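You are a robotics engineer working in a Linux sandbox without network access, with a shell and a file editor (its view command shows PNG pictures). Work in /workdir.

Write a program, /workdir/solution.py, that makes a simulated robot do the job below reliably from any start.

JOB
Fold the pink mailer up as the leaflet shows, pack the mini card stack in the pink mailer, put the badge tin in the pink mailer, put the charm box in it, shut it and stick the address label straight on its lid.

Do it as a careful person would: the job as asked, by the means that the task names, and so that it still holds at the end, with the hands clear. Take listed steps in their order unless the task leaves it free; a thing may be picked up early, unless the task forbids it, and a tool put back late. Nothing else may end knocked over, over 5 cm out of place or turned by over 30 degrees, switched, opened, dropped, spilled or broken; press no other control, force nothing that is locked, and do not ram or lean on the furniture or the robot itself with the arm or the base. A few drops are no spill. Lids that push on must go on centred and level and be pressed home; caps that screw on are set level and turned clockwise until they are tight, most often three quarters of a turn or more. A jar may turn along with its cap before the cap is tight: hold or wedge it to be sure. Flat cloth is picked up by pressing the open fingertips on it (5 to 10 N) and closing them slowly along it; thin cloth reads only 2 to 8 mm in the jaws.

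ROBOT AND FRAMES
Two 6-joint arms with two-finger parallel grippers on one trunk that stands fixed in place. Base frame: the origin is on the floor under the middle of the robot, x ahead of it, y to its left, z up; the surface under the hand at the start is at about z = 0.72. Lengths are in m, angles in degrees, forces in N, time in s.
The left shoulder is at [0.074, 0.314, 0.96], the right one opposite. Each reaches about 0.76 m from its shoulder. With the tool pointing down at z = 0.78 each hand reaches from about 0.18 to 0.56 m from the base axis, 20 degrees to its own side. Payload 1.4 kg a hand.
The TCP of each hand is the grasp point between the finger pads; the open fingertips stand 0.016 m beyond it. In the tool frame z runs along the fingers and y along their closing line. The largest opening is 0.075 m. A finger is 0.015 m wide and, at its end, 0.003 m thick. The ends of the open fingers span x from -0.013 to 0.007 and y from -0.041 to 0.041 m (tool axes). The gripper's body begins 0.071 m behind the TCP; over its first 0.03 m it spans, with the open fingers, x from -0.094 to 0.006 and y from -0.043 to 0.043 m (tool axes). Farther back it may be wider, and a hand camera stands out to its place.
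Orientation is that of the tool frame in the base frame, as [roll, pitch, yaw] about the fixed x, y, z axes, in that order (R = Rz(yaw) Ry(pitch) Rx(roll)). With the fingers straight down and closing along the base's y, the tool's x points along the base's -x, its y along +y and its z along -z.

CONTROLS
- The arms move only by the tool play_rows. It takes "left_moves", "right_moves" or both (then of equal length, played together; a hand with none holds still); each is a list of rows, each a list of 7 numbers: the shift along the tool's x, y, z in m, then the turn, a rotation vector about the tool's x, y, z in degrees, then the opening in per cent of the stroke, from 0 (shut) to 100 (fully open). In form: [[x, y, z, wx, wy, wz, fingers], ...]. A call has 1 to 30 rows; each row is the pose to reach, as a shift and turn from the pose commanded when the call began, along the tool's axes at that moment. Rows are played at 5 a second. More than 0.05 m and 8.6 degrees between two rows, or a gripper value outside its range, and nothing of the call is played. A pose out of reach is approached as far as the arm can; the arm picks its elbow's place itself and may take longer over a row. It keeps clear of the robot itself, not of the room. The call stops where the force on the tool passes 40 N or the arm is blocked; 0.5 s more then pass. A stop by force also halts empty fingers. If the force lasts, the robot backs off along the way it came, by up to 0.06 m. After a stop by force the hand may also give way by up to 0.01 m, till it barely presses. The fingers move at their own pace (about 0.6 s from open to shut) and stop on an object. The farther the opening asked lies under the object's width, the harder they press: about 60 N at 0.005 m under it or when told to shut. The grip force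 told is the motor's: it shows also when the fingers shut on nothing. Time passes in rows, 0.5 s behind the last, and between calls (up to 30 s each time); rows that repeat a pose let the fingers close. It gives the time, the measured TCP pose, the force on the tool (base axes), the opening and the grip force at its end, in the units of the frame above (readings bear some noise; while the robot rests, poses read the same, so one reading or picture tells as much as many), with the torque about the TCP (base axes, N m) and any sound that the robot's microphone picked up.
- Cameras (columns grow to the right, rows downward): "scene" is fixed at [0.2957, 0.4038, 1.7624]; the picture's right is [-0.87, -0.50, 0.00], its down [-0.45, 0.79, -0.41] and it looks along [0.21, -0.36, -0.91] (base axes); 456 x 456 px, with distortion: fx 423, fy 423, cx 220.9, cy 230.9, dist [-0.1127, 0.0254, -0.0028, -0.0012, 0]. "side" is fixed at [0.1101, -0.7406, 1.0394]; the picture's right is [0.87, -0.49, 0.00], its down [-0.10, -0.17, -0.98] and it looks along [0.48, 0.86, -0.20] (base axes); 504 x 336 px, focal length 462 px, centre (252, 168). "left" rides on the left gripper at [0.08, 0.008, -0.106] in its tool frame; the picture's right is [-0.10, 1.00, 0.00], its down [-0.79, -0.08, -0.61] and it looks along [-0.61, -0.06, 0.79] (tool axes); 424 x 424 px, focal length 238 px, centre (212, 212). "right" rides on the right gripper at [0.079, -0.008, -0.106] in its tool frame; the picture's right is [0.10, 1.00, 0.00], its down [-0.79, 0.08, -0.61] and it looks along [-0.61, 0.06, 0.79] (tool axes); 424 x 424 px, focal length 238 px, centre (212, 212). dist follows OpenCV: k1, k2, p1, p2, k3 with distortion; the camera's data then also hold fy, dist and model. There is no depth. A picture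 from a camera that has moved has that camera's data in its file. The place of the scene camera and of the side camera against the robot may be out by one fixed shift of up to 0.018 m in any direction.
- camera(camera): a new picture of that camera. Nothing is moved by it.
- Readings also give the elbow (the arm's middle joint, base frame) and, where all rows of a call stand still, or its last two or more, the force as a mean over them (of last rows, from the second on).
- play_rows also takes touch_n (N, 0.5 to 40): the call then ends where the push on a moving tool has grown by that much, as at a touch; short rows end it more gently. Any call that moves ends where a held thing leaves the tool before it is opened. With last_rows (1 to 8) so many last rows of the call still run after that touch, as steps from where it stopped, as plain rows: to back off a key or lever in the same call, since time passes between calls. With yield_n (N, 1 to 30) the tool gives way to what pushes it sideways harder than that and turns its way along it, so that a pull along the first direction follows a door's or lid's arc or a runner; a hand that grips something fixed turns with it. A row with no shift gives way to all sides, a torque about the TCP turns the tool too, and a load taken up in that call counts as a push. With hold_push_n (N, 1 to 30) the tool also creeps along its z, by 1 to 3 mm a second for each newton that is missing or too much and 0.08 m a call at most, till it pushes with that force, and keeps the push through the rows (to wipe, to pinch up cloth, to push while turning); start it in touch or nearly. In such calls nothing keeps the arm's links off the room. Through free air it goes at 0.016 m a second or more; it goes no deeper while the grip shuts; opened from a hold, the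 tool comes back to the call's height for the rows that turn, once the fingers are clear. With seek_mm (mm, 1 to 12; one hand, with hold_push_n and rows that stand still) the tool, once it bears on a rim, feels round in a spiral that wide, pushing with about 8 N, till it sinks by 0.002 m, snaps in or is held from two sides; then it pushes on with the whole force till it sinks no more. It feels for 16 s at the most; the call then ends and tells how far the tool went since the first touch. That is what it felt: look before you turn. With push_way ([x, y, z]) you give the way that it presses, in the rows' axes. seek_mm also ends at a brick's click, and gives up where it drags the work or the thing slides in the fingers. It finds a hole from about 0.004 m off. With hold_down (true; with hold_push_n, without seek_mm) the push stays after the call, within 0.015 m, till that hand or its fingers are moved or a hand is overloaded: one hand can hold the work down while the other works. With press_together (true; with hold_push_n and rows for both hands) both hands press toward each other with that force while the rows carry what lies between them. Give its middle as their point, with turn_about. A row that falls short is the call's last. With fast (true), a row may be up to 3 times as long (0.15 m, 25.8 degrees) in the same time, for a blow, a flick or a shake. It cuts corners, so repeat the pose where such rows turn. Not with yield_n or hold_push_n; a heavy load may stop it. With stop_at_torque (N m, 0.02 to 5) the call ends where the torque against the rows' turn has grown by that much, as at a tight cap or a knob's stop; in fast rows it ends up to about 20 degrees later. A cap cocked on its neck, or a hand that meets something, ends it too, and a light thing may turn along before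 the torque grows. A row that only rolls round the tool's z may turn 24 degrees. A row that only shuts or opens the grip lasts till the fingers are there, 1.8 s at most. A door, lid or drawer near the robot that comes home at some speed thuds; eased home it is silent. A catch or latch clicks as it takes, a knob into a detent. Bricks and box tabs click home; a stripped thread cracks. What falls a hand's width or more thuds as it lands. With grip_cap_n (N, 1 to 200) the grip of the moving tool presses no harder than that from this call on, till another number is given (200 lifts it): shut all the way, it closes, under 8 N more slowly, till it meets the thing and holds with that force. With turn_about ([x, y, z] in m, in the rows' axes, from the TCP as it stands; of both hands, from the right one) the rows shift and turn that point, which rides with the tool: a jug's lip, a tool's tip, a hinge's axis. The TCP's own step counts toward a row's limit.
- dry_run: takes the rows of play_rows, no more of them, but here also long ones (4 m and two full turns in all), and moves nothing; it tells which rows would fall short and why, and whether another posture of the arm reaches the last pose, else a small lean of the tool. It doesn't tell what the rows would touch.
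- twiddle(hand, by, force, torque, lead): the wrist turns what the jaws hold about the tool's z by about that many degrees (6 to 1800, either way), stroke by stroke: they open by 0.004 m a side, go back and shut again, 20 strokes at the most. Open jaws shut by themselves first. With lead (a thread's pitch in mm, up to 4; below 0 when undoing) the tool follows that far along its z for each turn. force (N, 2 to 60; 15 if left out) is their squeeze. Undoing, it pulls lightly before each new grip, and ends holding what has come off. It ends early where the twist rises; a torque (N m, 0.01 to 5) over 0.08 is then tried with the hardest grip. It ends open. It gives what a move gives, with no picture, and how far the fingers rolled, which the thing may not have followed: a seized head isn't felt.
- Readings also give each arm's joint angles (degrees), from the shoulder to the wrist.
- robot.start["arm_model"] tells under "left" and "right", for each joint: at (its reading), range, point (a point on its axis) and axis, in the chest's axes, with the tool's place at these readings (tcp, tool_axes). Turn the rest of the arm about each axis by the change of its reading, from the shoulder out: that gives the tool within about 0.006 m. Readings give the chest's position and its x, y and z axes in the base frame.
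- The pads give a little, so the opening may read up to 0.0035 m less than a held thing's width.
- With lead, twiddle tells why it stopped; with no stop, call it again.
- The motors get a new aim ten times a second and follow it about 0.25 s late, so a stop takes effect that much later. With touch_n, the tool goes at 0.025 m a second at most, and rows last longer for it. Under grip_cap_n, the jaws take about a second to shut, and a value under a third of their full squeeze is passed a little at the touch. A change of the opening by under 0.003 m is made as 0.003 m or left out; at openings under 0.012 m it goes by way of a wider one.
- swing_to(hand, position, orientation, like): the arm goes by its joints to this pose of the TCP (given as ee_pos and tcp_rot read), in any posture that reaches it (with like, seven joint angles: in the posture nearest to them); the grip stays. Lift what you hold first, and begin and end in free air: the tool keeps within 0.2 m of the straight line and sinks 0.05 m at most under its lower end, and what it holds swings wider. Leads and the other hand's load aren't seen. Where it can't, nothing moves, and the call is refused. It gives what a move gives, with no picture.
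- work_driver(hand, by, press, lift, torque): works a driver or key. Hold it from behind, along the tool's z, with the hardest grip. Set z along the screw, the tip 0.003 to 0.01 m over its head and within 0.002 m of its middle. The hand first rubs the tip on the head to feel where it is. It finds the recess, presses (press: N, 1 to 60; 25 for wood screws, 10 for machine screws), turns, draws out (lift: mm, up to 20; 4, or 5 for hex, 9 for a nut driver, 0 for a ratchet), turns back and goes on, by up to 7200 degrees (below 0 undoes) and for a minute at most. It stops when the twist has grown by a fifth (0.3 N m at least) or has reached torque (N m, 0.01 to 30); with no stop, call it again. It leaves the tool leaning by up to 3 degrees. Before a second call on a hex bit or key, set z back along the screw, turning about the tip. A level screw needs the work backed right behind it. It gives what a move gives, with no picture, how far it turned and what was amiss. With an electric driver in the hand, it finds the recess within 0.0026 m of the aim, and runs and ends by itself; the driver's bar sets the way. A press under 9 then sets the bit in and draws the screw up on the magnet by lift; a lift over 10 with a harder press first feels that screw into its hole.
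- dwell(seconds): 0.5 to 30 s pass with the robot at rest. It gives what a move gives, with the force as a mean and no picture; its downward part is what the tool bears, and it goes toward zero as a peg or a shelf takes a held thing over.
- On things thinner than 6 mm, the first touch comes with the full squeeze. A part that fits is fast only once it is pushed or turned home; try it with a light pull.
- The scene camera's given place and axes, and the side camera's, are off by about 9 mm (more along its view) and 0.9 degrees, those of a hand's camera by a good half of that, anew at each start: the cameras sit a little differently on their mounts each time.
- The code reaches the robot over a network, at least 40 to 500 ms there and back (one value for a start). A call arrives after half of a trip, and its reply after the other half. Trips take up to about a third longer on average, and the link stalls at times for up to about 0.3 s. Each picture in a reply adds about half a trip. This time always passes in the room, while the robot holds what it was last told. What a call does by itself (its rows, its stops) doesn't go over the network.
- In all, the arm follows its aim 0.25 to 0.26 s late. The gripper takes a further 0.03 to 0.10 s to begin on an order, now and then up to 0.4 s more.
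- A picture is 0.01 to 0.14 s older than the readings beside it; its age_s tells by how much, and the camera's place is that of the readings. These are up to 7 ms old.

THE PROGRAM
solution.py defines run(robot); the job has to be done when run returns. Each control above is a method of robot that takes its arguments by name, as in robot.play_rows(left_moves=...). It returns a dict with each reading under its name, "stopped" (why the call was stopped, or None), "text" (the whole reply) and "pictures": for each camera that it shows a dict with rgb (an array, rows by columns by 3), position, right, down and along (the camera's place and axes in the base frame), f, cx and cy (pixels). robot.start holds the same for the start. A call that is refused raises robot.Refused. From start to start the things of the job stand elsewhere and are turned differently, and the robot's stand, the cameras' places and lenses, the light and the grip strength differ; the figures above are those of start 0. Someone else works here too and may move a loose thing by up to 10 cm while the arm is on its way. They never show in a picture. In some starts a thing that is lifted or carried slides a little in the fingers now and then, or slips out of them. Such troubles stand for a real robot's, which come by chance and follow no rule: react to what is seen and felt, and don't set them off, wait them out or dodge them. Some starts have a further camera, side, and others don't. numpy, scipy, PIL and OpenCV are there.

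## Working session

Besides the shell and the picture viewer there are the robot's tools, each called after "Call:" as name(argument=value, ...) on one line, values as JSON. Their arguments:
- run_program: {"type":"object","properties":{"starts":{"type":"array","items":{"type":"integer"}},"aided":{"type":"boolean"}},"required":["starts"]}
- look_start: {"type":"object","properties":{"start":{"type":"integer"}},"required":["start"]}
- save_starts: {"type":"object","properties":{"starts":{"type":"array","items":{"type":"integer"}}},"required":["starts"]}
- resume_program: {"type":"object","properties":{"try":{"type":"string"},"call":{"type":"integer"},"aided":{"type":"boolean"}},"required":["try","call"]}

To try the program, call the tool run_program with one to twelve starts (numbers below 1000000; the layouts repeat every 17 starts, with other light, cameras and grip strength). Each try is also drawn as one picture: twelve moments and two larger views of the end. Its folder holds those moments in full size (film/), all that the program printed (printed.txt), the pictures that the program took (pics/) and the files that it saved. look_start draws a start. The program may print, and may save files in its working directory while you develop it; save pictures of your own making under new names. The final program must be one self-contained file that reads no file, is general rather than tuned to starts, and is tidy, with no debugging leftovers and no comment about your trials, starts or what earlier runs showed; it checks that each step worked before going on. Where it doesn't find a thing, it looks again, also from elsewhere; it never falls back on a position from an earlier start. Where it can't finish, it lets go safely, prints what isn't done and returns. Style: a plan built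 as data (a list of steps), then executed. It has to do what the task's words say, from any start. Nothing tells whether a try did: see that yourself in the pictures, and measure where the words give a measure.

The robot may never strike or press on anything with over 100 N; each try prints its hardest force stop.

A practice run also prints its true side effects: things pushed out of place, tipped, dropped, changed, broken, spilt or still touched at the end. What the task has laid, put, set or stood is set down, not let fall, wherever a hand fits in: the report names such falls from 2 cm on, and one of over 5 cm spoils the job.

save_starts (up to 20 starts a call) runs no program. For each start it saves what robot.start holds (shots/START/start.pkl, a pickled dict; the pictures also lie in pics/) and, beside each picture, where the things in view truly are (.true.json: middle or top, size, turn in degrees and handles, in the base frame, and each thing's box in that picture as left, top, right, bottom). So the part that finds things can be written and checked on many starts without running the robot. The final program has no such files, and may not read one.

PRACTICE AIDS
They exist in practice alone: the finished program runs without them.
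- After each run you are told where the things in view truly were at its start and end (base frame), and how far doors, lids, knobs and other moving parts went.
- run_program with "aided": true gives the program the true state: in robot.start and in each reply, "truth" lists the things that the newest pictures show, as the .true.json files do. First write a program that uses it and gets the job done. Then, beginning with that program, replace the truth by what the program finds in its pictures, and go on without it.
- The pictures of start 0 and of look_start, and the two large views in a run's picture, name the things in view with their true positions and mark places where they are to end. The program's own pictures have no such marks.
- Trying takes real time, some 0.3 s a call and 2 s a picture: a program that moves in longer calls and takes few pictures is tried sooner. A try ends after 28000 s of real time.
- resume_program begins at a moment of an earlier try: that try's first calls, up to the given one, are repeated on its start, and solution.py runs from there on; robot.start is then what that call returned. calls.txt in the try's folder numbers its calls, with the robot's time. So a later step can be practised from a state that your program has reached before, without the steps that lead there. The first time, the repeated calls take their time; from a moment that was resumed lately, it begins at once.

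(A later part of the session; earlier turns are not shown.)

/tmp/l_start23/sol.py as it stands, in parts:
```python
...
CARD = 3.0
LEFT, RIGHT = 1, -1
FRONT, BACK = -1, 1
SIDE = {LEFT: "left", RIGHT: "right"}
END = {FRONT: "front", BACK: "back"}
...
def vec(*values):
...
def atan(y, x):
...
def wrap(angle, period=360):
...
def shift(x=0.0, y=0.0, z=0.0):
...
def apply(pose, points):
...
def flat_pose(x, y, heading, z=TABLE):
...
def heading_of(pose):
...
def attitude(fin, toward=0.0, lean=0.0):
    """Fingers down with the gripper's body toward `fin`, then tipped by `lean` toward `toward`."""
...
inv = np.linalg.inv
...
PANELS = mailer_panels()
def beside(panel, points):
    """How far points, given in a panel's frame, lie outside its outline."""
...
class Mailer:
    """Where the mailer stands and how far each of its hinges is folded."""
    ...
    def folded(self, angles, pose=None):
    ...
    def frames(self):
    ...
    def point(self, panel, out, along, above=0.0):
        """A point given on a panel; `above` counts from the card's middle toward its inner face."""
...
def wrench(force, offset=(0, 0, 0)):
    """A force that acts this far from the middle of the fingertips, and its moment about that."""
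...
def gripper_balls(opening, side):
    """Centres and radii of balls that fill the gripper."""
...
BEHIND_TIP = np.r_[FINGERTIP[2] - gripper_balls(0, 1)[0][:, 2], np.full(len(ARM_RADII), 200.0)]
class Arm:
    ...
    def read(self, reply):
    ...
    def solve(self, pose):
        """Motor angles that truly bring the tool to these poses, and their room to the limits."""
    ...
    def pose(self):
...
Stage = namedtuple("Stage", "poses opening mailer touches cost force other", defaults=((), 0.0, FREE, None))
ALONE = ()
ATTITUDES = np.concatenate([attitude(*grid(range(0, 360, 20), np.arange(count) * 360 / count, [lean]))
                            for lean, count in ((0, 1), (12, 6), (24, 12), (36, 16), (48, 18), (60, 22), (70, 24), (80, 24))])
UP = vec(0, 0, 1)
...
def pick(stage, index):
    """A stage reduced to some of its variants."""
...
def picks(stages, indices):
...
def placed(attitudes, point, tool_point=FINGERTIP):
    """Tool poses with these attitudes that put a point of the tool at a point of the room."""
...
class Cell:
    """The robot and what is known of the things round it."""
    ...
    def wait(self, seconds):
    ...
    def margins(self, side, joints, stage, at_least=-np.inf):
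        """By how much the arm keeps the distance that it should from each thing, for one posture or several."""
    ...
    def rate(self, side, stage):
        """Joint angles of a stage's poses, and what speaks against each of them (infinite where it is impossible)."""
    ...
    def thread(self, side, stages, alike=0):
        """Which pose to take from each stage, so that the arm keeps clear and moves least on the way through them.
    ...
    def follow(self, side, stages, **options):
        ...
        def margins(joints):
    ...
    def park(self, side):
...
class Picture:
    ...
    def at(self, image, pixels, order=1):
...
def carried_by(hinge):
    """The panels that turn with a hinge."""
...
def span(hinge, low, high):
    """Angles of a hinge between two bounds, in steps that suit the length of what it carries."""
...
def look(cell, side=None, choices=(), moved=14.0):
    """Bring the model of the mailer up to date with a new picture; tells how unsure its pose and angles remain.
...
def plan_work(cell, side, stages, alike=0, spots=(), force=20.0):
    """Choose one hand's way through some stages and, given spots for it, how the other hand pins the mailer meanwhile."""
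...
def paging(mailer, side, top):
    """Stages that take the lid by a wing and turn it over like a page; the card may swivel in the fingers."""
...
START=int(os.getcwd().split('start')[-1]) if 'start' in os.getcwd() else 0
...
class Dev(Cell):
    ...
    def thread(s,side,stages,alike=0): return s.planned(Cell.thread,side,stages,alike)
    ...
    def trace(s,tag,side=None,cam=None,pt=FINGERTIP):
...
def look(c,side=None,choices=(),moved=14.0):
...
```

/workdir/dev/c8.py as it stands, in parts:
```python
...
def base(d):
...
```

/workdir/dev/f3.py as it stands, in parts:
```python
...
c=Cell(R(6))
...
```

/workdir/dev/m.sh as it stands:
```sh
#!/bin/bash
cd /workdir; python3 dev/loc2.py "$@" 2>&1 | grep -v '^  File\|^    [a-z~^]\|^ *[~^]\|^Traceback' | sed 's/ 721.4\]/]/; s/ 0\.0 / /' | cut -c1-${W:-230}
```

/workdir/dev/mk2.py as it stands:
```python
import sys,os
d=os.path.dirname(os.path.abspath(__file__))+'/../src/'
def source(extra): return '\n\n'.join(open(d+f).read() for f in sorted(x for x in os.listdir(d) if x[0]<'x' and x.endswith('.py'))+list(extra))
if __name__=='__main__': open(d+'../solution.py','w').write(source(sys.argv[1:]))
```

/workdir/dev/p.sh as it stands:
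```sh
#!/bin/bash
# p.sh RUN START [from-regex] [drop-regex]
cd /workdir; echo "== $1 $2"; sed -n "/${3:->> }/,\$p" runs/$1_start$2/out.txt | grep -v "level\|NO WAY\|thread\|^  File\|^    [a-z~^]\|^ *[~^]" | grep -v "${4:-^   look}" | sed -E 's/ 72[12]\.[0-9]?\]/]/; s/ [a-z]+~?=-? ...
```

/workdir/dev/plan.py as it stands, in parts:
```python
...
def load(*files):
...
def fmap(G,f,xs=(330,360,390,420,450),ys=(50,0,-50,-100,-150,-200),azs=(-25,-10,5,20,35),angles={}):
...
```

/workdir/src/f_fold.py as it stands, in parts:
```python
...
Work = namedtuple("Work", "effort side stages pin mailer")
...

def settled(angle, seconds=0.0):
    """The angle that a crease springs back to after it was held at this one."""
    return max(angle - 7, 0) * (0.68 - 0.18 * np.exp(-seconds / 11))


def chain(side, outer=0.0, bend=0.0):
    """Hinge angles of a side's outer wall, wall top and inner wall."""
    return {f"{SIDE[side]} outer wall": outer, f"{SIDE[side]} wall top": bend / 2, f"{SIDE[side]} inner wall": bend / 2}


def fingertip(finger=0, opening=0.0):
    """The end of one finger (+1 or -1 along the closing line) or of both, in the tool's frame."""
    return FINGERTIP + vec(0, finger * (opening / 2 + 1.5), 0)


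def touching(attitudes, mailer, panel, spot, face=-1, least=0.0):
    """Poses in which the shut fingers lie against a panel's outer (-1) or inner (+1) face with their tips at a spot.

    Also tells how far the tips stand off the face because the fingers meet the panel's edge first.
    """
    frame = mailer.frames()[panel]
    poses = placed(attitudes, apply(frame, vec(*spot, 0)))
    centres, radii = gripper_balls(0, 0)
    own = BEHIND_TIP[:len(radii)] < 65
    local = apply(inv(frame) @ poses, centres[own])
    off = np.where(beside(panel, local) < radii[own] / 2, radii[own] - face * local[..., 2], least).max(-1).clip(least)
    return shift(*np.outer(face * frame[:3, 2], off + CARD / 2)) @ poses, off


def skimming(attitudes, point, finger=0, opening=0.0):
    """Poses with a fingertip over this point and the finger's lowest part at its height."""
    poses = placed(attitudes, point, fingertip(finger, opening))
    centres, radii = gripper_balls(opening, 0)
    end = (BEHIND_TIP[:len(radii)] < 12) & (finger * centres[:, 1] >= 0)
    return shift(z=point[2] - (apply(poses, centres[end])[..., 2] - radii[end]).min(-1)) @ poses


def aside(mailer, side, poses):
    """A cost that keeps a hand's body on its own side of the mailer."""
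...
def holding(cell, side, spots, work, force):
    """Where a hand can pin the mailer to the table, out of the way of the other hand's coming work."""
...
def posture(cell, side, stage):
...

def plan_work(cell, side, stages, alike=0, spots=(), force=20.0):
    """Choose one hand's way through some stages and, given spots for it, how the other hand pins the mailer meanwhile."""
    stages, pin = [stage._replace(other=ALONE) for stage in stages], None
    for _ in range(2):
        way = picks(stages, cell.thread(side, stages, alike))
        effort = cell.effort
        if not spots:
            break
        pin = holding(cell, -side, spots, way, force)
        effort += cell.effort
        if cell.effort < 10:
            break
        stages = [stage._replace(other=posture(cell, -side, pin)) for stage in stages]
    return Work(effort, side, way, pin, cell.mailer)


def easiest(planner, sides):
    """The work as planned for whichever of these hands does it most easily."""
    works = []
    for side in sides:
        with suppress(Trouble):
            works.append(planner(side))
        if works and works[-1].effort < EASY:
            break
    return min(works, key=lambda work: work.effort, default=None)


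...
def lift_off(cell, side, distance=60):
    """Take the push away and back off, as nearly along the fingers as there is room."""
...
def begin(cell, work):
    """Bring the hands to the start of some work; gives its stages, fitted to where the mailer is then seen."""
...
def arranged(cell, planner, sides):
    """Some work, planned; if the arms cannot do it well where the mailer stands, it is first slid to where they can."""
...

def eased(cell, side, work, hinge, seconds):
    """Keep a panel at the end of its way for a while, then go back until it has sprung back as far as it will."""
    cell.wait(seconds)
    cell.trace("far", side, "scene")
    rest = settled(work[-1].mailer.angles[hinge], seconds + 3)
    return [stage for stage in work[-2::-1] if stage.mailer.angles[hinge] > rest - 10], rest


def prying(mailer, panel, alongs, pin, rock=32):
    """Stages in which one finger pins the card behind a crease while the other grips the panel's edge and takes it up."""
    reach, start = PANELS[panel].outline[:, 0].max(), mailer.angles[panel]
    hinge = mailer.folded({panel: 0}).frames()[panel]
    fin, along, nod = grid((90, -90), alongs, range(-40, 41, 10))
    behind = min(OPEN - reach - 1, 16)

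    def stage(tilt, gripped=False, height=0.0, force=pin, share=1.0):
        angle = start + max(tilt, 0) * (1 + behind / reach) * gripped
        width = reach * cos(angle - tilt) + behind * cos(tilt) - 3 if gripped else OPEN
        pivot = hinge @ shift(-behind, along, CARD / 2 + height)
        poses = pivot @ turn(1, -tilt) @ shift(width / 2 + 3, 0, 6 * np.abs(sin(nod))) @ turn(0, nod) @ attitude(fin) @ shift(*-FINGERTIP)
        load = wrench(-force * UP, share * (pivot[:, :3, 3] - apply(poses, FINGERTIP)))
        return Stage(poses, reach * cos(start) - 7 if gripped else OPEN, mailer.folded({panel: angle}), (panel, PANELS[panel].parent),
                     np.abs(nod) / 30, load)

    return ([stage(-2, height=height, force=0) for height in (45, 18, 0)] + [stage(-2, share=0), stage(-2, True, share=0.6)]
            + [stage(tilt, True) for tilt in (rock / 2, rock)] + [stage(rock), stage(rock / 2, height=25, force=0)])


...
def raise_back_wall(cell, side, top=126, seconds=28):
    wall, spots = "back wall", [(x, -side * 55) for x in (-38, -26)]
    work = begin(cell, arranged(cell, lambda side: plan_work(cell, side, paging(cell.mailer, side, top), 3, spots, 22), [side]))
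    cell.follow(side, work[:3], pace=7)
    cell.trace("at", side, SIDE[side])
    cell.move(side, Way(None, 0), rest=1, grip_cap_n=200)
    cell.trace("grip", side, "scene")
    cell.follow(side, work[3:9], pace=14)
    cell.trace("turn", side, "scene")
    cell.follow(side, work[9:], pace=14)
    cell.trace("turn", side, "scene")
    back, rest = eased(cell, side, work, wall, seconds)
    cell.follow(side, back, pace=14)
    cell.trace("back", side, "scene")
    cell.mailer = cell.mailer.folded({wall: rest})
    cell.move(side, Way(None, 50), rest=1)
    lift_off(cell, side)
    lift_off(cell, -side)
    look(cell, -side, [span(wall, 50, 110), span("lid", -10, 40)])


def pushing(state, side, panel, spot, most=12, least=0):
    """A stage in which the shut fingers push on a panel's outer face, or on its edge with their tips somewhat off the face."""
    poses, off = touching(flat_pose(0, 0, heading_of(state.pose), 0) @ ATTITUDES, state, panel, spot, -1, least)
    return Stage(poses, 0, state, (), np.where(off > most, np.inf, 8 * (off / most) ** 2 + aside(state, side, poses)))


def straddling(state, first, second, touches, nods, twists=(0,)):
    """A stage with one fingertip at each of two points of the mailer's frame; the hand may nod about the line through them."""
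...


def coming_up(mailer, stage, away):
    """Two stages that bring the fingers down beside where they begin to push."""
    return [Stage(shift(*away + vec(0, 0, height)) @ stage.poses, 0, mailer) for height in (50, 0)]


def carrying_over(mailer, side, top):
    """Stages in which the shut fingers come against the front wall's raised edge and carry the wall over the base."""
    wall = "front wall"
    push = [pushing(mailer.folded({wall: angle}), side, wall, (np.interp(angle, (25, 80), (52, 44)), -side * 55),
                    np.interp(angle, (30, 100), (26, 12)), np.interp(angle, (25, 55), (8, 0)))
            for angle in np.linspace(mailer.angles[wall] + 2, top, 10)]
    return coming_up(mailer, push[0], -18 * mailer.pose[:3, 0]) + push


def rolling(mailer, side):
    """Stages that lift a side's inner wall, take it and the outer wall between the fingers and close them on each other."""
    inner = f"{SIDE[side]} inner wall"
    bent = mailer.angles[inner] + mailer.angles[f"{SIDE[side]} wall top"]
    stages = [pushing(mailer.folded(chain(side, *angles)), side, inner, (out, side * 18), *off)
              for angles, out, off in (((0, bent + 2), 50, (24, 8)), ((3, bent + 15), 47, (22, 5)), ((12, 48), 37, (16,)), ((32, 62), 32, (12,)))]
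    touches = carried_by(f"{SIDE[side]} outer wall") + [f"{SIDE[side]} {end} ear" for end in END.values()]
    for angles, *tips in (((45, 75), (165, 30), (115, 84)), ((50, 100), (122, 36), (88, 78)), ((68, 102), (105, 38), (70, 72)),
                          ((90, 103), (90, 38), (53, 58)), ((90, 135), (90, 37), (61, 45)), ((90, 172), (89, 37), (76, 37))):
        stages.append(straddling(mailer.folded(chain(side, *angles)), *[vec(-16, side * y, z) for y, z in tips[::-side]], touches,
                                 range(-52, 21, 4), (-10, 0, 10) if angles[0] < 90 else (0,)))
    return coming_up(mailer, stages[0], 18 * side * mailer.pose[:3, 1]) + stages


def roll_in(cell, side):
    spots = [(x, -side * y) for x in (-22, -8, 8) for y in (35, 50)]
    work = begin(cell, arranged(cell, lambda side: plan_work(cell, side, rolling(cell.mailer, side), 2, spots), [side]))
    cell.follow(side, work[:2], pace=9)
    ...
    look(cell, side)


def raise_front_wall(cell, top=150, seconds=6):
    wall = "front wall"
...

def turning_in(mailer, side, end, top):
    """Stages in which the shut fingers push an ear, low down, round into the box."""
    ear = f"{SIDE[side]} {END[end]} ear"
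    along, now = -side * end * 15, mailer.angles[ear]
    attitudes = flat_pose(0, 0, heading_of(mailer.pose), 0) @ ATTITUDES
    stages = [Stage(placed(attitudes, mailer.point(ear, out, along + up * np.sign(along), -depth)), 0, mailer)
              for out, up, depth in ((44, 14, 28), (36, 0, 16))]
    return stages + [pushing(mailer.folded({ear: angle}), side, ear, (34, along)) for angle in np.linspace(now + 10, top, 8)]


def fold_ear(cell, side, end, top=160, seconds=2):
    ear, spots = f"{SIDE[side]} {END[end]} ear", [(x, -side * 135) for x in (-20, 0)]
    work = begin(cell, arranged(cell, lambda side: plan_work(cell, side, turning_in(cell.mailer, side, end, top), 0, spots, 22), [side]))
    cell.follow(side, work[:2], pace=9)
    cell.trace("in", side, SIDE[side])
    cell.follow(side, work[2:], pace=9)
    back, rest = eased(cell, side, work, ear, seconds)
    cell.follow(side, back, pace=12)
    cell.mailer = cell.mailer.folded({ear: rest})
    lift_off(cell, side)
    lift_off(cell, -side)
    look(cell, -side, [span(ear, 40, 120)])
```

```bash
cd /workdir && grep -n "thread" runs/043_start15/out.txt | tail -8 | cut -c1-200; ls runs/043_start15/pics | tail -22 | tr '\n' ' '; ls runs/043_start15/film; sed -n '176,190p' runs/043_start15/calls.txt | cut -c1-200
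```

```text
74:   thread left 0.1s room 10 effort 25 {} 11/-67/60 -111/-71/66
75:   thread right 0.6s room 15 effort 12 {'mailer': (-6, 0)} -80/22/36
76:   thread left 0.2s room 10 effort 25 {} 11/-67/60 -111/-71/66
77:   thread right 0.5s room 15 effort 12 {'mailer': (-6, 0)} -80/22/36
90:   thread right 1.1s room 13 effort 24 {'beam': (-1, 1)} 60/23/36 80/23/36
91:   thread left 0.8s room 54 effort 7 {'mailer': (-3, 13)} -60/-67/36
101:   thread right 0.6s room 23 effort 22 {'mailer': (-2, 1)} -40/20/48 -40/45/36
102:   thread left 1.2s room 10 effort 1 {} 60/-120/12
189_scene.json 189_scene.png 191_scene.json 191_scene.png 196_right.json 196_right.png 202_left.json 202_left.png 206_right.json 206_right.png 208_right.json 208_right.png 210_scene.json 210_scene.png 213_scene.json 213_scene.png 218_left.json 218_left.png 225_left.json 225_left.png 229_right.json 229_right.png 00_0s.png
01_14s.png
02_39s.png
03_67s.png
04_93s.png
05_111s.png
06_141s.png
07_176s.png
08_220s.png
09_251s.png
10_300s.png
11_356s.png
176 309.6 s camera
177 311.7 s play_rows
178 311.8 s camera
179 315.1 s play_rows
180 315.2 s camera
181 318.2 s play_rows
182 324.8 s dwell
183 324.9 s camera
184 326.6 s play_rows
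185 328.2 s play_rows
186 330.4 s play_rows
187 331.5 s dwell
188 331.6 s camera
189 332.9 s dwell
190 338.7 s play_rows
```

```bash
cd /workdir && python3 mont.py v/a.png 3 1.1 runs/043_start15/pics/{206_right,208_right,210_scene,213_scene,218_left}.png runs/043_start15/film/11_356s.png
```

```text
(no output)
```

View /workdir/v/a.png

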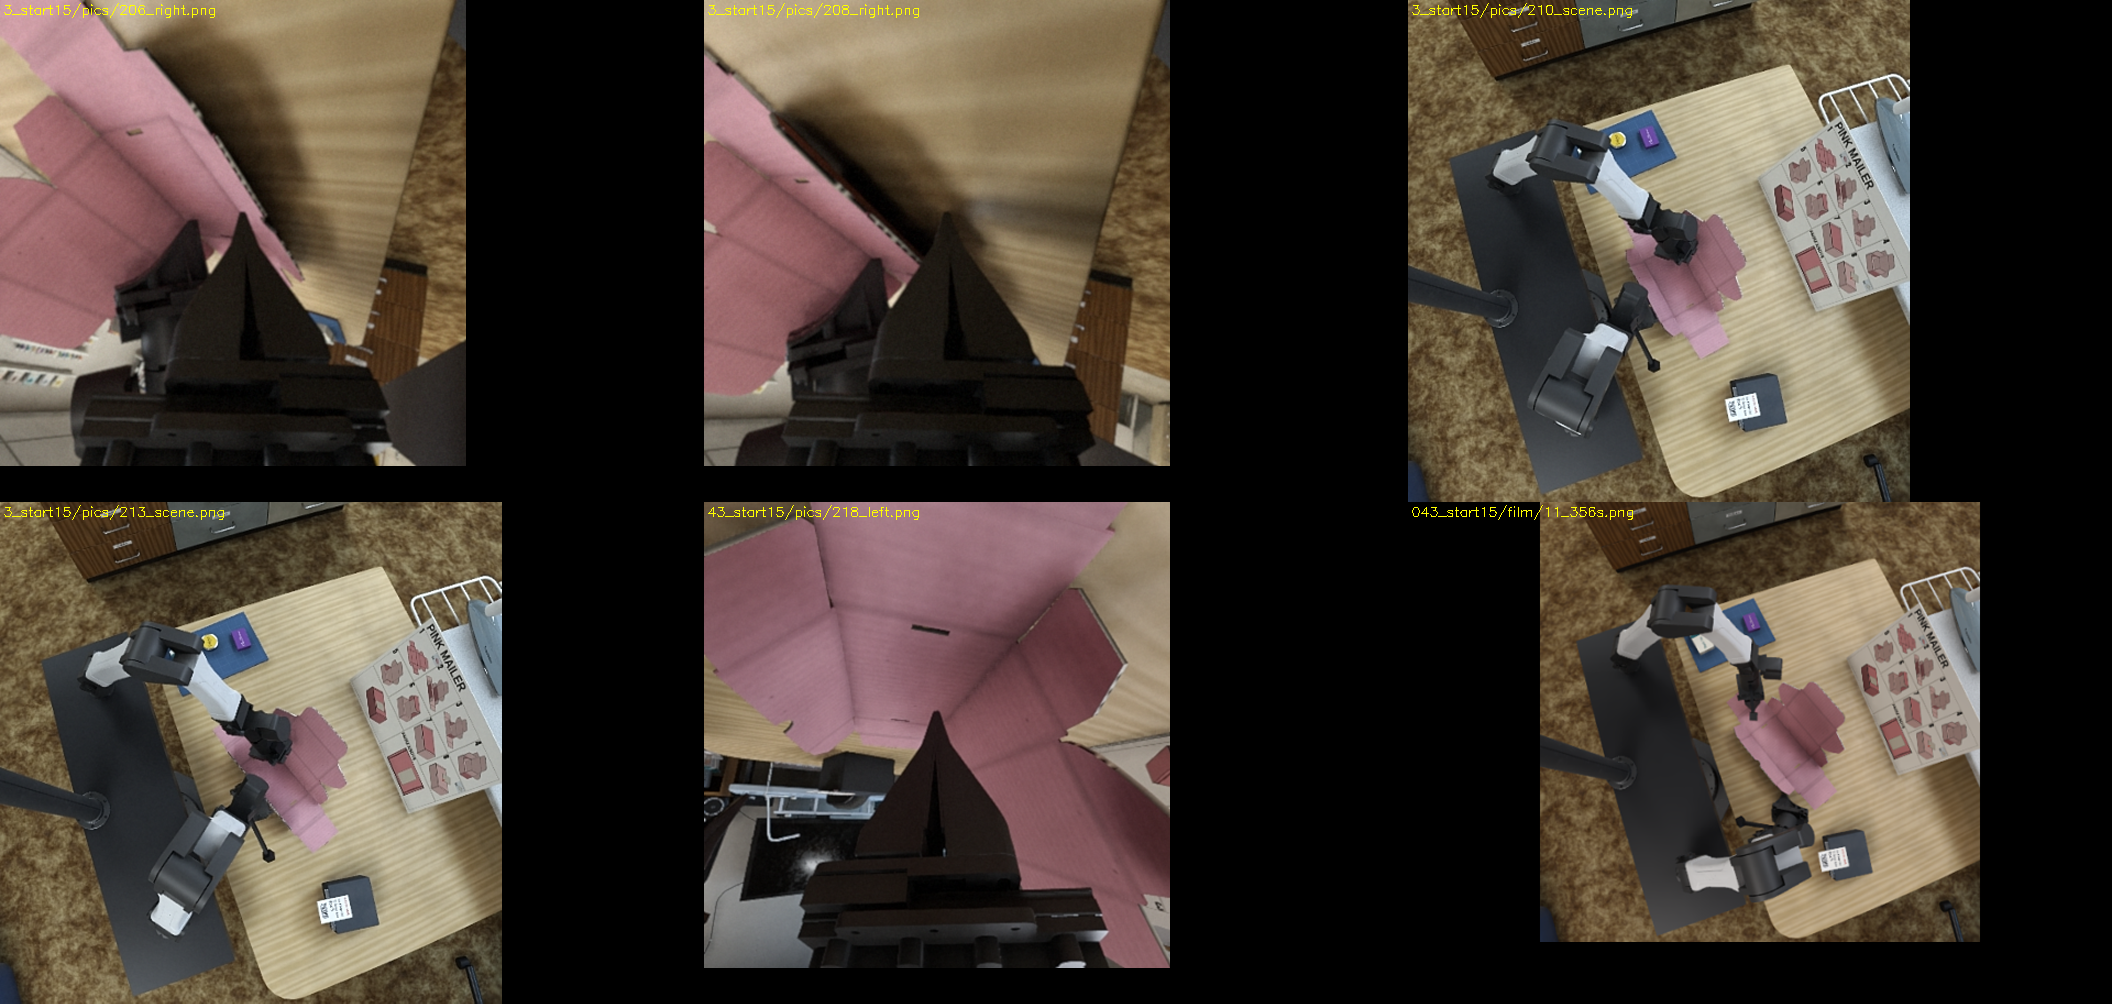

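```bash
cd /workdir && dev/m.sh 15 x_dev.py y1.py film=0 "G={'FROM':4,'TO':5,'SET':dict(fw=27,bw=66,llw=15),'VERBOSE':1}" "pose=(.388,-.056,9)" mu_table=.9 | head -20; grep -n "mu\|HEAVY\|solref\|impratio\|cone\|def crease\|0\.0017\|tau" dev/sim.py | cut -c1-260 | head -30
```

```text
>> raise_front_wall
   thread right 0.8s room 13 effort 24 {'mailer': (-1, 3)} 60/23/36 80/23/36
   thread left 0.6s room 44 effort 5 {'mailer': (-2, 4)} -120/-90/36
#7 t19 in tip[-123.7  -55.1   10.3] err[-0.1 -0.1  0.2] F[ 1.8 -0.7  8.1] w0.0 lag [5. 1.] | [388.  -56. ] 9.0 fw=27 bw=64 l=-0.9 llw=15
#8 t22 up tip[-79.8 -57.6  37.9] err[-7.4 -2.6 -4.4] F[-3.9  1.1 -4.4] w-0.0 lag [14.  2.] | [388.  -56. ] 9.0 fw=62 bw=64 l=-0.9 llw=15
#10 t31 far tip[-26.1 -57.3  28.7] err[-11.6  -2.3   3.2] F[-19.5  -1.8  22.4] w-0.1 lag [15.  2.] | [388.2 -56. ] 9.1 fw=137 bw=64 l=-1.0 lfe=-21 llw=15 rfe=-21
#13 t37 done | [388.3 -56. ] 9.1 fw=76 bw=64 l=-1.1 lfe=-2.3 llw=15 rfe=-2.3
near {'d': 0.007, 'who': ('right_cap4', 'beam'), 'call': 8} hits []
1:"""Local stand-in for the robot: my own rough model, for trying paths before the real simulator."""
2:import numpy as np, mujoco as mj, pickle, json, glob, cv2, sys, os, copy
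8:STIFF=float(os.environ.get('STIFF',1)); SOLREF=float(os.environ.get('SOLREF',.005)); HEAVY=float(os.environ.get('HEAVY',8)); T=0.0029; H=('left','right'); DT=0.002
47:    def __init__(s,layout=6,pose=None,err=0,seed=0,mu_table=0.6,mu_card=0.4,mu_finger=1.0,items=True):
59:            if par is None: return f'<body name="{k}" pos="{x} {y} {0.72+T/2}" euler="0 0 {az}" gravcomp="{1-1/HEAVY}"><freejoint name="box"/>{geo}{kids}</body>'
60:            K=0.0017*57.3*L/100
61:            return f'<body name="{k}" pos="{u/1e3} {v/1e3} 0" euler="0 0 {tn}" gravcomp="{1-1/HEAVY}"><joint name="{k}" axis="0 -1 0" range="-30 174" stiffness="{K}" damping="{K*0.04}" frictionloss="{K/57.3}" armature="1e-5" solreffriction="0.004 1" solimpf
66:                o+=f'<body name="{h}{i}" pos="{f(ch.pt[i]-prev)}" gravcomp="1"><inertial pos="{f((ch.pt[min(i+1,5)]-ch.pt[i])/2)}" mass="{[.2,1.3,.9,.45,.35,.4][i]}" diaginertia=".002 .002 .002"/><joint name="{h}{i}" axis="{f(ch.ax[i])}" armature="{.032 if 
74:            eq+=f'<joint joint1="{h}_f1" joint2="{h}_f-1" solref=".004 1" solimp=".99 .999 .001"/>'
84:                room+=f'<geom class="room" type="box" pos="{f(t["centre"][:2])} .723" euler="0 0 {t["yaw"]}" size=".055 .05 .003" rgba=".15 .25 .45 1"/><body name="{n}" pos="{f(t["centre"])}" euler="0 0 {t["yaw"]}"><freejoint/><geom name="{n}" {g} mass=".04
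86:        xml=f'''<mujoco><option timestep="{DT}" integrator="implicitfast" cone="elliptic" impratio="20"><flag multiccd="enable"/></option>
87:        <default><geom solref="{SOLREF} 1" solimp=".99 .999 .0003" condim="3"/>
88:        <default class="card"><geom density="{110*HEAVY}" contype="2" conaffinity="7" friction="{mu_card}" rgba=".88 .6 .7 1"/></default>
89:        <default class="room"><geom contype="1" conaffinity="6" friction="{mu_table}"/></default>
90:        <default class="arm"><geom contype="4" conaffinity="3" friction="{mu_finger} .005" condim="4" mass="0" rgba=".15 .15 .16 1"/></default></default>
91:        <worldbody>{room}{body('base')}{arms}</worldbody><asset>{''.join(meshes)}</asset><contact>{ex}</contact><equality>{eq}</equality><actuator>{act}</actuator></mujoco>'''
121:            r[:]=np.maximum(r,np.where(th>7,.5*(th-7),-99)); r+=np.maximum(0,np.where(th>7,.68*(th-7),-99)-r)*.02/11; r[:]=np.minimum(r,th+21)
```

```bash
cd /workdir && cat dev/plan.py dev/f3.py | cut -c1-220; grep CHECKPOINT runs/043_start{6,15,14,23}/out.txt
```

```text
"""planner-only harness: G, cell = setup(layout)"""
import sys,os,pickle,time; sys.path.insert(0,os.path.dirname(__file__))
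import numpy as np
from mk2 import source
def load(*files):
    G={'__name__':'sol'}; open('/tmp/sol.py','w').write(source(files)); exec(compile(source(files),'/tmp/sol.py','exec'),G); return G
class R:
    def __init__(s,l): s.start=pickle.load(open(f'/workdir/shots/{l}/start.pkl','rb'))
def fmap(G,f,xs=(330,360,390,420,450),ys=(50,0,-50,-100,-150,-200),azs=(-25,-10,5,20,35),angles={}):
    c=G['Cell'](R(6)); print('      '+' | '.join(f'az {a:<{3*len(ys)-4}}' for a in azs)); print('      '+' | '.join(' '.join('%2d'%(abs(y)//10) for y in ys) for a in azs))
    for x in xs:
        o=[]
        for az in azs:
            row=[]
            for y in ys:
                c.mailer=G['Mailer'](G['flat_pose'](x,y,az),angles)
                try: row.append('%2d'%min(99,f(c)))
                except G['Trouble']: row.append(' .')
            o.append(' '.join(row))
        print(f'x {x} '+' | '.join(o))
def room(c,side,stages): return min(c.arms[side].solve(s.poses)[1] for s in stages)
from plan import *
G=load('x_dev.py'); globals().update({k:v for k,v in G.items() if k!='__name__'})
c=Cell(R(6))
def why(c,side,stages):
    for j,st in enumerate(stages):
        q,room=c.arms[side].solve(st.poses); k=(room>1)
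        if not k.any(): print('    ',j,'unreachable',room.max().round(1)); continue
        M=c.margins(side,q[k],pick(st,k)); w=np.min(list(M.values()),0); i=w.argmax(); print('    ',j,'reach',k.sum(),'free',(w>-12).sum(),{n:round(v[i]) for n,v in M.items() if v[i]<0},np.flatnonzero(k)[i],q[k][i].round
if __name__=='__main__':
  for end in(FRONT,BACK):
    c.mailer=Mailer(flat_pose(380,-60,5),{'left front ear':22,'left back ear':22})
    why(c,LEFT,[s._replace(other=ALONE) for s in paging(c.mailer,LEFT,end,132)])
runs/043_start6/out.txt:CHECKPOINT #53 t119 calibrated
runs/043_start6/out.txt:CHECKPOINT #74 t165 place
runs/043_start6/out.txt:CHECKPOINT #105 t211 pry front wall
runs/043_start6/out.txt:CHECKPOINT #149 t272 pry left lid wing
runs/043_start6/out.txt:CHECKPOINT #175 t347 raise_back_wall 1
runs/043_start6/out.txt:CHECKPOINT #197 t399 raise_front_wall
runs/043_start15/out.txt:CHECKPOINT #54 t105 calibrated
runs/043_start15/out.txt:CHECKPOINT #69 t136 place
runs/043_start15/out.txt:CHECKPOINT #111 t184 pry front wall
runs/043_start15/out.txt:CHECKPOINT #142 t221 pry left lid wing
runs/043_start15/out.txt:CHECKPOINT #168 t291 raise_back_wall 1
runs/043_start15/out.txt:CHECKPOINT #189 t333 raise_front_wall
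runs/043_start14/out.txt:CHECKPOINT #54 t108 calibrated
runs/043_start14/out.txt:CHECKPOINT #73 t149 place
runs/043_start14/out.txt:CHECKPOINT #116 t205 pry front wall
runs/043_start14/out.txt:CHECKPOINT #147 t246 pry left lid wing
runs/043_start14/out.txt:CHECKPOINT #173 t316 raise_back_wall 1
runs/043_start23/out.txt:CHECKPOINT #53 t105 calibrated
runs/043_start23/out.txt:CHECKPOINT #74 t145 place
runs/043_start23/out.txt:CHECKPOINT #116 t189 pry left inner wall
runs/043_start23/out.txt:CHECKPOINT #155 t234 roll_in 1
runs/043_start23/out.txt:CHECKPOINT #198 t282 pry right inner wall
runs/043_start23/out.txt:CHECKPOINT #243 t345 roll_in -1
```

```bash
cd /workdir && cat > dev/t1.py <<'E'
from f3 import *
A={'front wall':23,'left lid wing':20,'right lid wing':20}
for side,top in ((LEFT,126),(LEFT,150),(RIGHT,150)):
    print(side,top)
    def f(c): return plan_work(c,side,paging(c.mailer,side,top),3).effort
    fmap(G,f,xs=(330,360,390,420,450),ys=(20,-20,-60,-100,-140),azs=(-20,-5,10,25),angles=A)
E
cd dev && timeout 550 python3 t1.py
```

```text
1 126
      az -20         | az -5          | az 10          | az 25         
       2  2  6 10 14 |  2  2  6 10 14 |  2  2  6 10 14 |  2  2  6 10 14
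x 330 36 34 32 31 31 | 32 31 28 24 22 | 39 32 26 21 20 | 43 38 34 31 30
x 360 37 35 34 33 32 | 32 30 29 25 23 | 33 28 23 20 19 | 34 28 23 20 18
x 390 38 36 35 34 33 | 32 31 29 26 23 | 29 25 23 20 18 | 29 25 22 19 17
x 420 39 37 36 35 37 | 32 31 30 27 24 | 28 24 21 19 18 | 24 22 20 19 17
x 450 40 40 44 44 46 | 34 32 31 29 27 | 28 24 22 20 19 | 22 20 19 17 16
1 150
      az -20         | az -5          | az 10          | az 25         
       2  2  6 10 14 |  2  2  6 10 14 |  2  2  6 10 14 |  2  2  6 10 14
x 330 61 43 42  .  . |  .  .  .  .  . |  .  .  .  .  . |  .  .  .  .  .
x 360 43 40 39 38 39 |  .  .  .  .  . |  .  .  .  .  . |  .  .  .  .  .
x 390 42 40 38 37 35 |  .  .  .  .  . |  .  .  .  .  . |  .  .  .  .  .
x 420 42 41 39 38 38 | 42  .  .  . 71 |  .  .  .  .  . |  .  .  .  .  .
x 450 42 42 44 47 47 | 39 41 41 37 32 |  .  .  .  .  . |  .  .  .  .  .
-1 150
      az -20         | az -5          | az 10          | az 25         
       2  2  6 10 14 |  2  2  6 10 14 |  2  2  6 10 14 |  2  2  6 10 14
x 330  .  .  .  .  . |  .  .  .  .  . |  .  .  .  .  . | 43 57  .  .  .
x 360  .  .  .  .  . |  .  .  .  .  . |  .  .  .  .  . | 42 48 55 64  .
x 390  .  .  .  .  . |  .  .  .  .  . | 44 41 52 61  . | 42 48 54 63  .
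x 420  .  .  .  .  . |  .  .  .  . 51 | 40 39 42 48 57 | 42 48 54 62  .
x 450  .  .  .  .  . |  .  .  .  . 41 | 37 39 41 45 52 | 53 57 61 70  .
```

```bash
cd /workdir
python3 - <<'E'
s=open('src/f_fold.py').read()
def rep(a,b,new):
    global s
    i=s.index(a); j=s.index(b,i+1) if b else len(s); s=s[:i]+new+s[j:]
rep('def settled(','def chain(','''def settled(angle, seconds=0.0):
    """The angle that a crease springs back to after it was held at this one."""
    return max(angle - 7, 0) * (0.63 - 0.13 * np.exp(-seconds / 12))


def resistance(panel, angle, rest):
    """The moment that it takes to fold a panel to an angle from the one that it rests at."""
    outline = PANELS[panel].outline
    return STIFF * 0.017 * np.ptp(outline[outline[:, 0] == 0, 1]) * (angle - max(rest, settled(angle)))


STIFF = 1.0


''')
rep('def touching(','def skimming(','''def touching(attitudes, mailer, panel, spot, least=0.0):
    """Poses in which the shut fingers lie against a panel's outer face with their tips at a spot.

    Also tells how far the tips stand off the face because the fingers meet the panel's edge first (infinite if their webs do).
    """
    frame = mailer.frames()[panel]
    poses = placed(attitudes, apply(frame, vec(*spot, 0)))
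    centres, radii = gripper_balls(0, 0)
    own = BEHIND_TIP[:len(radii)] < 65
    local = apply(inv(frame) @ poses, centres[own])
    offs = np.where(beside(panel, local) < radii[own] / 2, radii[own] + local[..., 2], least).clip(least)
    off, webs = offs.max(-1), centres[own, 0] < -10
    return shift(*np.outer(-frame[:3, 2], off + CARD / 2)) @ poses, np.where(offs[:, webs].max(-1) > offs[:, ~webs].max(-1), np.inf, off)


''')
rep('def plan_work(','def easiest(','''def plan_work(cell, side, stages, alike=0, spots=(), force=20.0, held=None):
    """Choose one hand's way through some stages and, given spots for it, how the other hand pins the mailer for the first `held`."""
    stages, pin = [stage._replace(other=ALONE) for stage in stages], None
    for _ in range(2):
        way = picks(stages, cell.thread(side, stages, alike))
        effort = cell.effort
        if not spots:
            break
        pin = holding(cell, -side, spots, way[:held], force)
        effort += cell.effort
        if cell.effort < 10:
            break
        stages[:held] = [stage._replace(other=posture(cell, -side, pin)) for stage in stages[:held]]
    return Work(effort, side, way, pin, cell.mailer)


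''')
rep('def eased(','def prying(','''def eased(cell, work, hinge, seconds):
    """Keep a panel at the end of its way for a while; gives the stages that let it spring back, and where it will rest."""
    cell.wait(seconds)
    rest = settled(work[-1].mailer.angles[hinge], seconds + 2)
    back = [(stage, stage.mailer.angles[hinge]) for stage in work[-2::-1] if stage.mailer.angles[hinge] > rest - 14]
    return [stage._replace(force=stage.force * np.clip((angle - rest) / (angle - settled(angle)), 0, 1)) for stage, angle in back], rest


''')
s=s.replace("back, rest = eased(cell, side, work,","back, rest = eased(cell, work,")
rep('def pushing(','def straddling(','''def pushing(state, side, panel, spot, rest, most=12, least=0, lengthwise=0.0):
    """A stage in which the shut fingers push on a panel's outer face, or on its edge with their tips somewhat off the face."""
    poses, off = touching(flat_pose(0, 0, heading_of(state.pose), 0) @ ATTITUDES, state, panel, spot, least)
    force = state.frames()[panel][:3, :3] @ vec(-lengthwise, 0, 1) * resistance(panel, state.angles[panel], rest) / spot[0]
    return Stage(poses, 0, state, (), np.where(off > most, np.inf, 8 * (off / most) ** 2 + aside(state, side, poses)), wrench(force))


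''')
rep('def coming_up(','def rolling(','''def coming_up(mailer, stage, away):
    """Two stages that bring the fingers in beside where they begin to push."""
    return [Stage(shift(*away) @ stage.poses @ shift(z=-back), 0, mailer) for back in (60, 0)]


def carrying_over(mailer, side, end, top):
    """Stages in which the shut fingers get behind the front or the back wall and carry it over the base."""
    wall = f"{END[end]} wall"
    rest = mailer.angles[wall]
    push = [pushing(mailer.folded({wall: angle}), side, wall, (np.interp(angle, (60, 120), (51, 46)), end * side * 60), rest,
                    np.interp(angle, (30, 100), (18, 9)), np.interp(angle, (25, 45), (6, 0)), np.interp(angle, (80, 110), (0, 0.5)))
            for angle in np.r_[np.linspace(rest + 2, 122, int((122 - rest) / 14) + 1), np.linspace(122, top, 4)[1:]]]
    return coming_up(mailer, push[0], 16 * end * mailer.pose[:3, 0]) + push


''')
rep('def rolling(','def roll_in(','''def rolling(mailer, side):
    """Stages that lift a side's inner wall, take it and the outer wall between the fingers and close them on each other."""
    inner = f"{SIDE[side]} inner wall"
    bent = mailer.angles[inner] + mailer.angles[f"{SIDE[side]} wall top"]
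    stages = [pushing(mailer.folded(chain(side, *angles)), side, inner, (out, side * 18), bent / 2, *off)
              for angles, out, off in (((0, bent + 2), 50, (18, 6)), ((3, bent + 15), 49, (18, 4)), ((15, 48), 47, (14,)), ((40, 50), 45, (10,)))]
    touches = carried_by(f"{SIDE[side]} outer wall") + [f"{SIDE[side]} {end} ear" for end in END.values()]
    for angles, outside, out, push in (((65, 50), (148, 52), 42, 0.8), ((88, 52), (108, 50), 42, 1), ((92, 76), (102, 46), 41, 2),
                                       ((92, 102), (94, 40), 39, 2), ((90, 135), (90, 34), 36, 0), ((90, 172), (89, 32), 33, 0)):
        state = mailer.folded(chain(side, *angles))
        tips = [vec(-16, side * outside[0], outside[1]), apply(inv(mailer.pose), state.point(inner, out, side * 16, -CARD / 2))]
        stage = straddling(state, *tips[::-side], touches, range(-52, 21, 4), (-10, 0, 10) if angles[0] < 90 else (0,))
        stages.append(stage._replace(force=wrench(STIFF * push * state.frames()[inner][:3, 2])))
    return coming_up(mailer, stages[0], 16 * side * mailer.pose[:3, 1]) + stages


''')
rep('def raise_front_wall(','def turning_in(','''def stepwise(cell, side, stages, **options):
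    if not STEP: return cell.follow(side, stages, **options)
    for stage in stages:
        cell.follow(side, [stage], **options); cell.trace("F%.1f" % np.linalg.norm(stage.force[:3]), side, "scene")


STEP = 1


def carry_over(cell, end, top=163, seconds=4):
    wall = f"{END[end]} wall"
    planned = arranged(cell, lambda side: plan_work(cell, side, carrying_over(cell.mailer, side, end, top), 2,
                                                    [(-end * x, -side * y) for x in (20, 35) for y in (45, 65)], held=-3), (end, -end))
    side, work = planned.side, begin(cell, planned)
    cell.follow(side, work[:2], pace=9)
    cell.trace("in", side, SIDE[side])
    stepwise(cell, side, work[2:-3], pace=8)
    cell.mailer = work[-4].mailer
    lift_off(cell, -side)
    cell.park(-side)
    cell.trace("alone", side, "scene")
    stepwise(cell, side, work[-3:], pace=8)
    back, rest = eased(cell, work, wall, seconds)
    stepwise(cell, side, back, pace=12)
    cell.mailer = cell.mailer.folded({wall: rest})
    lift_off(cell, side)
    look(cell, None, [span(wall, 50, 110)], 40)


''')
rep('def turning_in(',None,'''def turning_in(mailer, side, end, top):
    """Stages in which the shut fingers push an ear, low down, round into the box."""
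    ear = f"{SIDE[side]} {END[end]} ear"
    along, rest = -side * end * 17, mailer.angles[ear]
    push = [pushing(mailer.folded({ear: angle}), side, ear, (34, along), rest) for angle in np.linspace(rest + 2, top, 10)]
    return coming_up(mailer, push[0], -14 * mailer.frames()[ear][:3, 2] + 4 * UP) + push


def fold_ear(cell, side, end, top=163, seconds=3):
    ear, spots = f"{SIDE[side]} {END[end]} ear", [(x, -side * y) for x in (-15, 15) for y in (55, 120)]
    work = begin(cell, arranged(cell, lambda side: plan_work(cell, side, turning_in(cell.mailer, side, end, top), 2, spots, 22), [side]))
    cell.follow(side, work[:2], pace=9)
    cell.trace("in", side, SIDE[side])
    stepwise(cell, side, work[2:], pace=9)
    back, rest = eased(cell, work, ear, seconds)
    cell.follow(side, back, pace=12)
    cell.mailer = cell.mailer.folded({ear: rest})
    lift_off(cell, side)
    lift_off(cell, -side)
    look(cell, -side, [span(ear, 40, 120)])
''')
open('src/f_fold.py','w').write(s)
E
cat > dev/t1.py <<'E'
from f3 import *
for end,A,side in ((BACK,{'front wall':23,'left lid wing':15,'back wall':52},LEFT),(BACK,{'front wall':23,'left lid wing':15,'back wall':52},RIGHT),(FRONT,{'front wall':21,'left lid wing':15,'back wall':85},RIGHT),(FRONT,{'front wall':21,'left lid wing':15,'back wall':85},LEFT)):
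    print(end,side)
    def f(c): return plan_work(c,side,carrying_over(c.mailer,side,end,163),2,[(-end * x, -side * y) for x in (20, 35) for y in (45, 65)], held=-3).effort
    fmap(G,f,xs=(345,385,425),ys=(-10,-60,-110),azs=(-10,10,25),angles=A)
E
cd dev && time timeout 550 python3 t1.py
```

```text
1 1
      az -10   | az 10    | az 25   
       1  6 11 |  1  6 11 |  1  6 11
x 345  .  .  . |  .  .  . | 26 26 25
x 385  .  .  . |  .  .  . | 26 26 26
x 425  .  .  . |  .  .  . | 46 43 42
1 -1
      az -10   | az 10    | az 25   
       1  6 11 |  1  6 11 |  1  6 11
x 345  .  .  . |  .  .  . |  .  .  .
x 385  .  .  . |  .  .  . |  .  .  .
x 425  .  .  . |  .  .  . |  .  .  .
-1 -1
      az -10   | az 10    | az 25   
       1  6 11 |  1  6 11 |  1  6 11
x 345  .  .  . |  .  .  . |  .  .  .
x 385  .  .  . |  .  .  . | 97  .  .
x 425  .  .  . | 77 78 73 | 59 62 61
-1 1
      az -10   | az 10    | az 25   
       1  6 11 |  1  6 11 |  1  6 11
x 345  .  .  . |  .  .  . |  .  .  .
x 385  .  .  . |  .  .  . |  .  .  .
x 425 59 67 77 |  .  .  . | 82 96  .
real	0m50.196s
user	0m58.200s
sys	0m1.800s
```

```bash
cd /workdir && cat > dev/f3.py <<'E'
from plan import *
G=load('x_dev.py'); globals().update({k:v for k,v in G.items() if k!='__name__'})
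c=Cell(R(6))
def att(c,P):
    R=(inv(flat_pose(0,0,heading_of(c.mailer.pose)))@P)[:3,:3]; tw,ln=atan(R[1,2],R[0,2]),np.degrees(np.arccos(np.clip(-R[2,2],-1,1))); U=inv(attitude(0,tw,ln))[:3,:3]@R
    return f'{wrap(-atan(U[1,0],U[0,0])):.0f}/{tw:.0f}/{ln:.0f}'
def why(c,side,stages,n=3):
    for j,st in enumerate(stages):
        st=st._replace(other=ALONE) if st.other is None else st
        q,room=c.arms[side].solve(st.poses); k=(room>1)&np.isfinite(st.cost)
        if not k.any(): print('    ',j,'unreachable',room.max().round(1)); continue
        M=c.margins(side,q[k],pick(st,k)); w=np.min(list(M.values()),0); cost=c.rate(side,st)[1]
        i=w.argmax(); print('    ',j,'reach',k.sum(),'free',(w>-12).sum(),{n:round(v[i]) for n,v in M.items() if v[i]<0},[(att(c,st.poses[b]),round(cost[b])) for b in np.argsort(cost)[:n] if np.isfinite(cost[b])])
E
cat > dev/t1.py <<'E'
from f3 import *
c.mailer=Mailer(flat_pose(385,-60,10),{'front wall':23,'left lid wing':15,'back wall':52}); why(c,LEFT,carrying_over(c.mailer,LEFT,BACK,163))
print();c.mailer=Mailer(flat_pose(385,-60,10),{'front wall':23,'left lid wing':15,'back wall':85}); why(c,RIGHT,carrying_over(c.mailer,RIGHT,FRONT,163))
E
cd dev && time timeout 550 python3 t1.py
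```

```text
     0 reach 524 free 126 {} [('60/0/12', 0), ('60/-60/12', 0), ('-20/-75/70', 0)]
     1 reach 581 free 9 {'mailer': -7} [('40/-120/48', 13), ('20/-120/48', 14), ('0/-115/60', 17)]
     2 reach 89 free 0 {'mailer': -13} []
     3 reach 138 free 14 {'mailer': 0} [('0/-115/60', 2), ('20/-120/48', 3), ('0/-105/70', 3)]
     4 reach 178 free 42 {} [('0/-115/60', 2), ('0/-105/70', 2), ('40/-120/48', 2)]
     5 reach 223 free 79 {} [('80/-140/48', 1), ('60/-140/48', 1), ('-100/-131/60', 1)]
     6 reach 300 free 138 {} [('60/-140/48', 1), ('60/-120/48', 1), ('80/-135/36', 1)]
     7 reach 393 free 195 {} [('60/-120/48', 1), ('40/-140/48', 1), ('60/-140/48', 1)]
     8 reach 489 free 272 {} [('40/-120/48', 1), ('60/-90/36', 1), ('60/-112/36', 1)]
     9 reach 573 free 348 {} [('40/-112/36', 1), ('60/-90/24', 1), ('60/-67/36', 1)]
     10 reach 621 free 379 {} [('40/-90/24', 1), ('40/-90/36', 1), ('20/-112/36', 1)]

     0 reach 891 free 208 {} [('40/120/12', 0), ('40/180/12', 0), ('40/-120/12', 0)]
     1 reach 986 free 53 {} [('60/45/36', 0), ('60/0/24', 0), ('80/30/24', 0)]
     2 reach 168 free 3 {'beam': -4, 'mailer': -3} [('60/-22/36', 13), ('-80/22/36', 25), ('-80/-0/36', 30)]
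     3 reach 227 free 36 {'beam': 0} [('40/20/48', 3), ('60/40/48', 4), ('80/23/36', 5)]
     4 reach 304 free 95 {} [('-80/40/48', 1), ('-80/22/36', 2), ('-80/-0/36', 2)]
     5 reach 367 free 186 {} [('-80/40/48', 1), ('-100/40/48', 1), ('-80/22/36', 1)]
     6 reach 422 free 286 {} [('-100/40/48', 1), ('-80/49/60', 1), ('-100/60/48', 1)]
     7 reach 481 free 364 {} [('-100/60/48', 1), ('-100/40/48', 1), ('60/49/60', 1)]
     8 reach 561 free 411 {} [('60/65/60', 1), ('-100/45/36', 1), ('40/33/60', 1)]
     9 reach 631 free 416 {} [('40/65/60', 1), ('20/33/60', 1), ('20/49/60', 1)]
     10 reach 700 free 383 {} [('-20/33/60', 1), ('0/49/60', 1), ('20/49/60', 1)]
     11 reach 719 free 348 {} [('-20/40/48', 1), ('-40/33/60', 1), ('-20/49/60', 1)]
     12 reach 718 free 283 {} [('-40/40/48', 1), ('-20/49/60', 1), ('-60/22/36', 1)]
real	0m2.742s
user	0m2.837s
sys	0m0.096s
```

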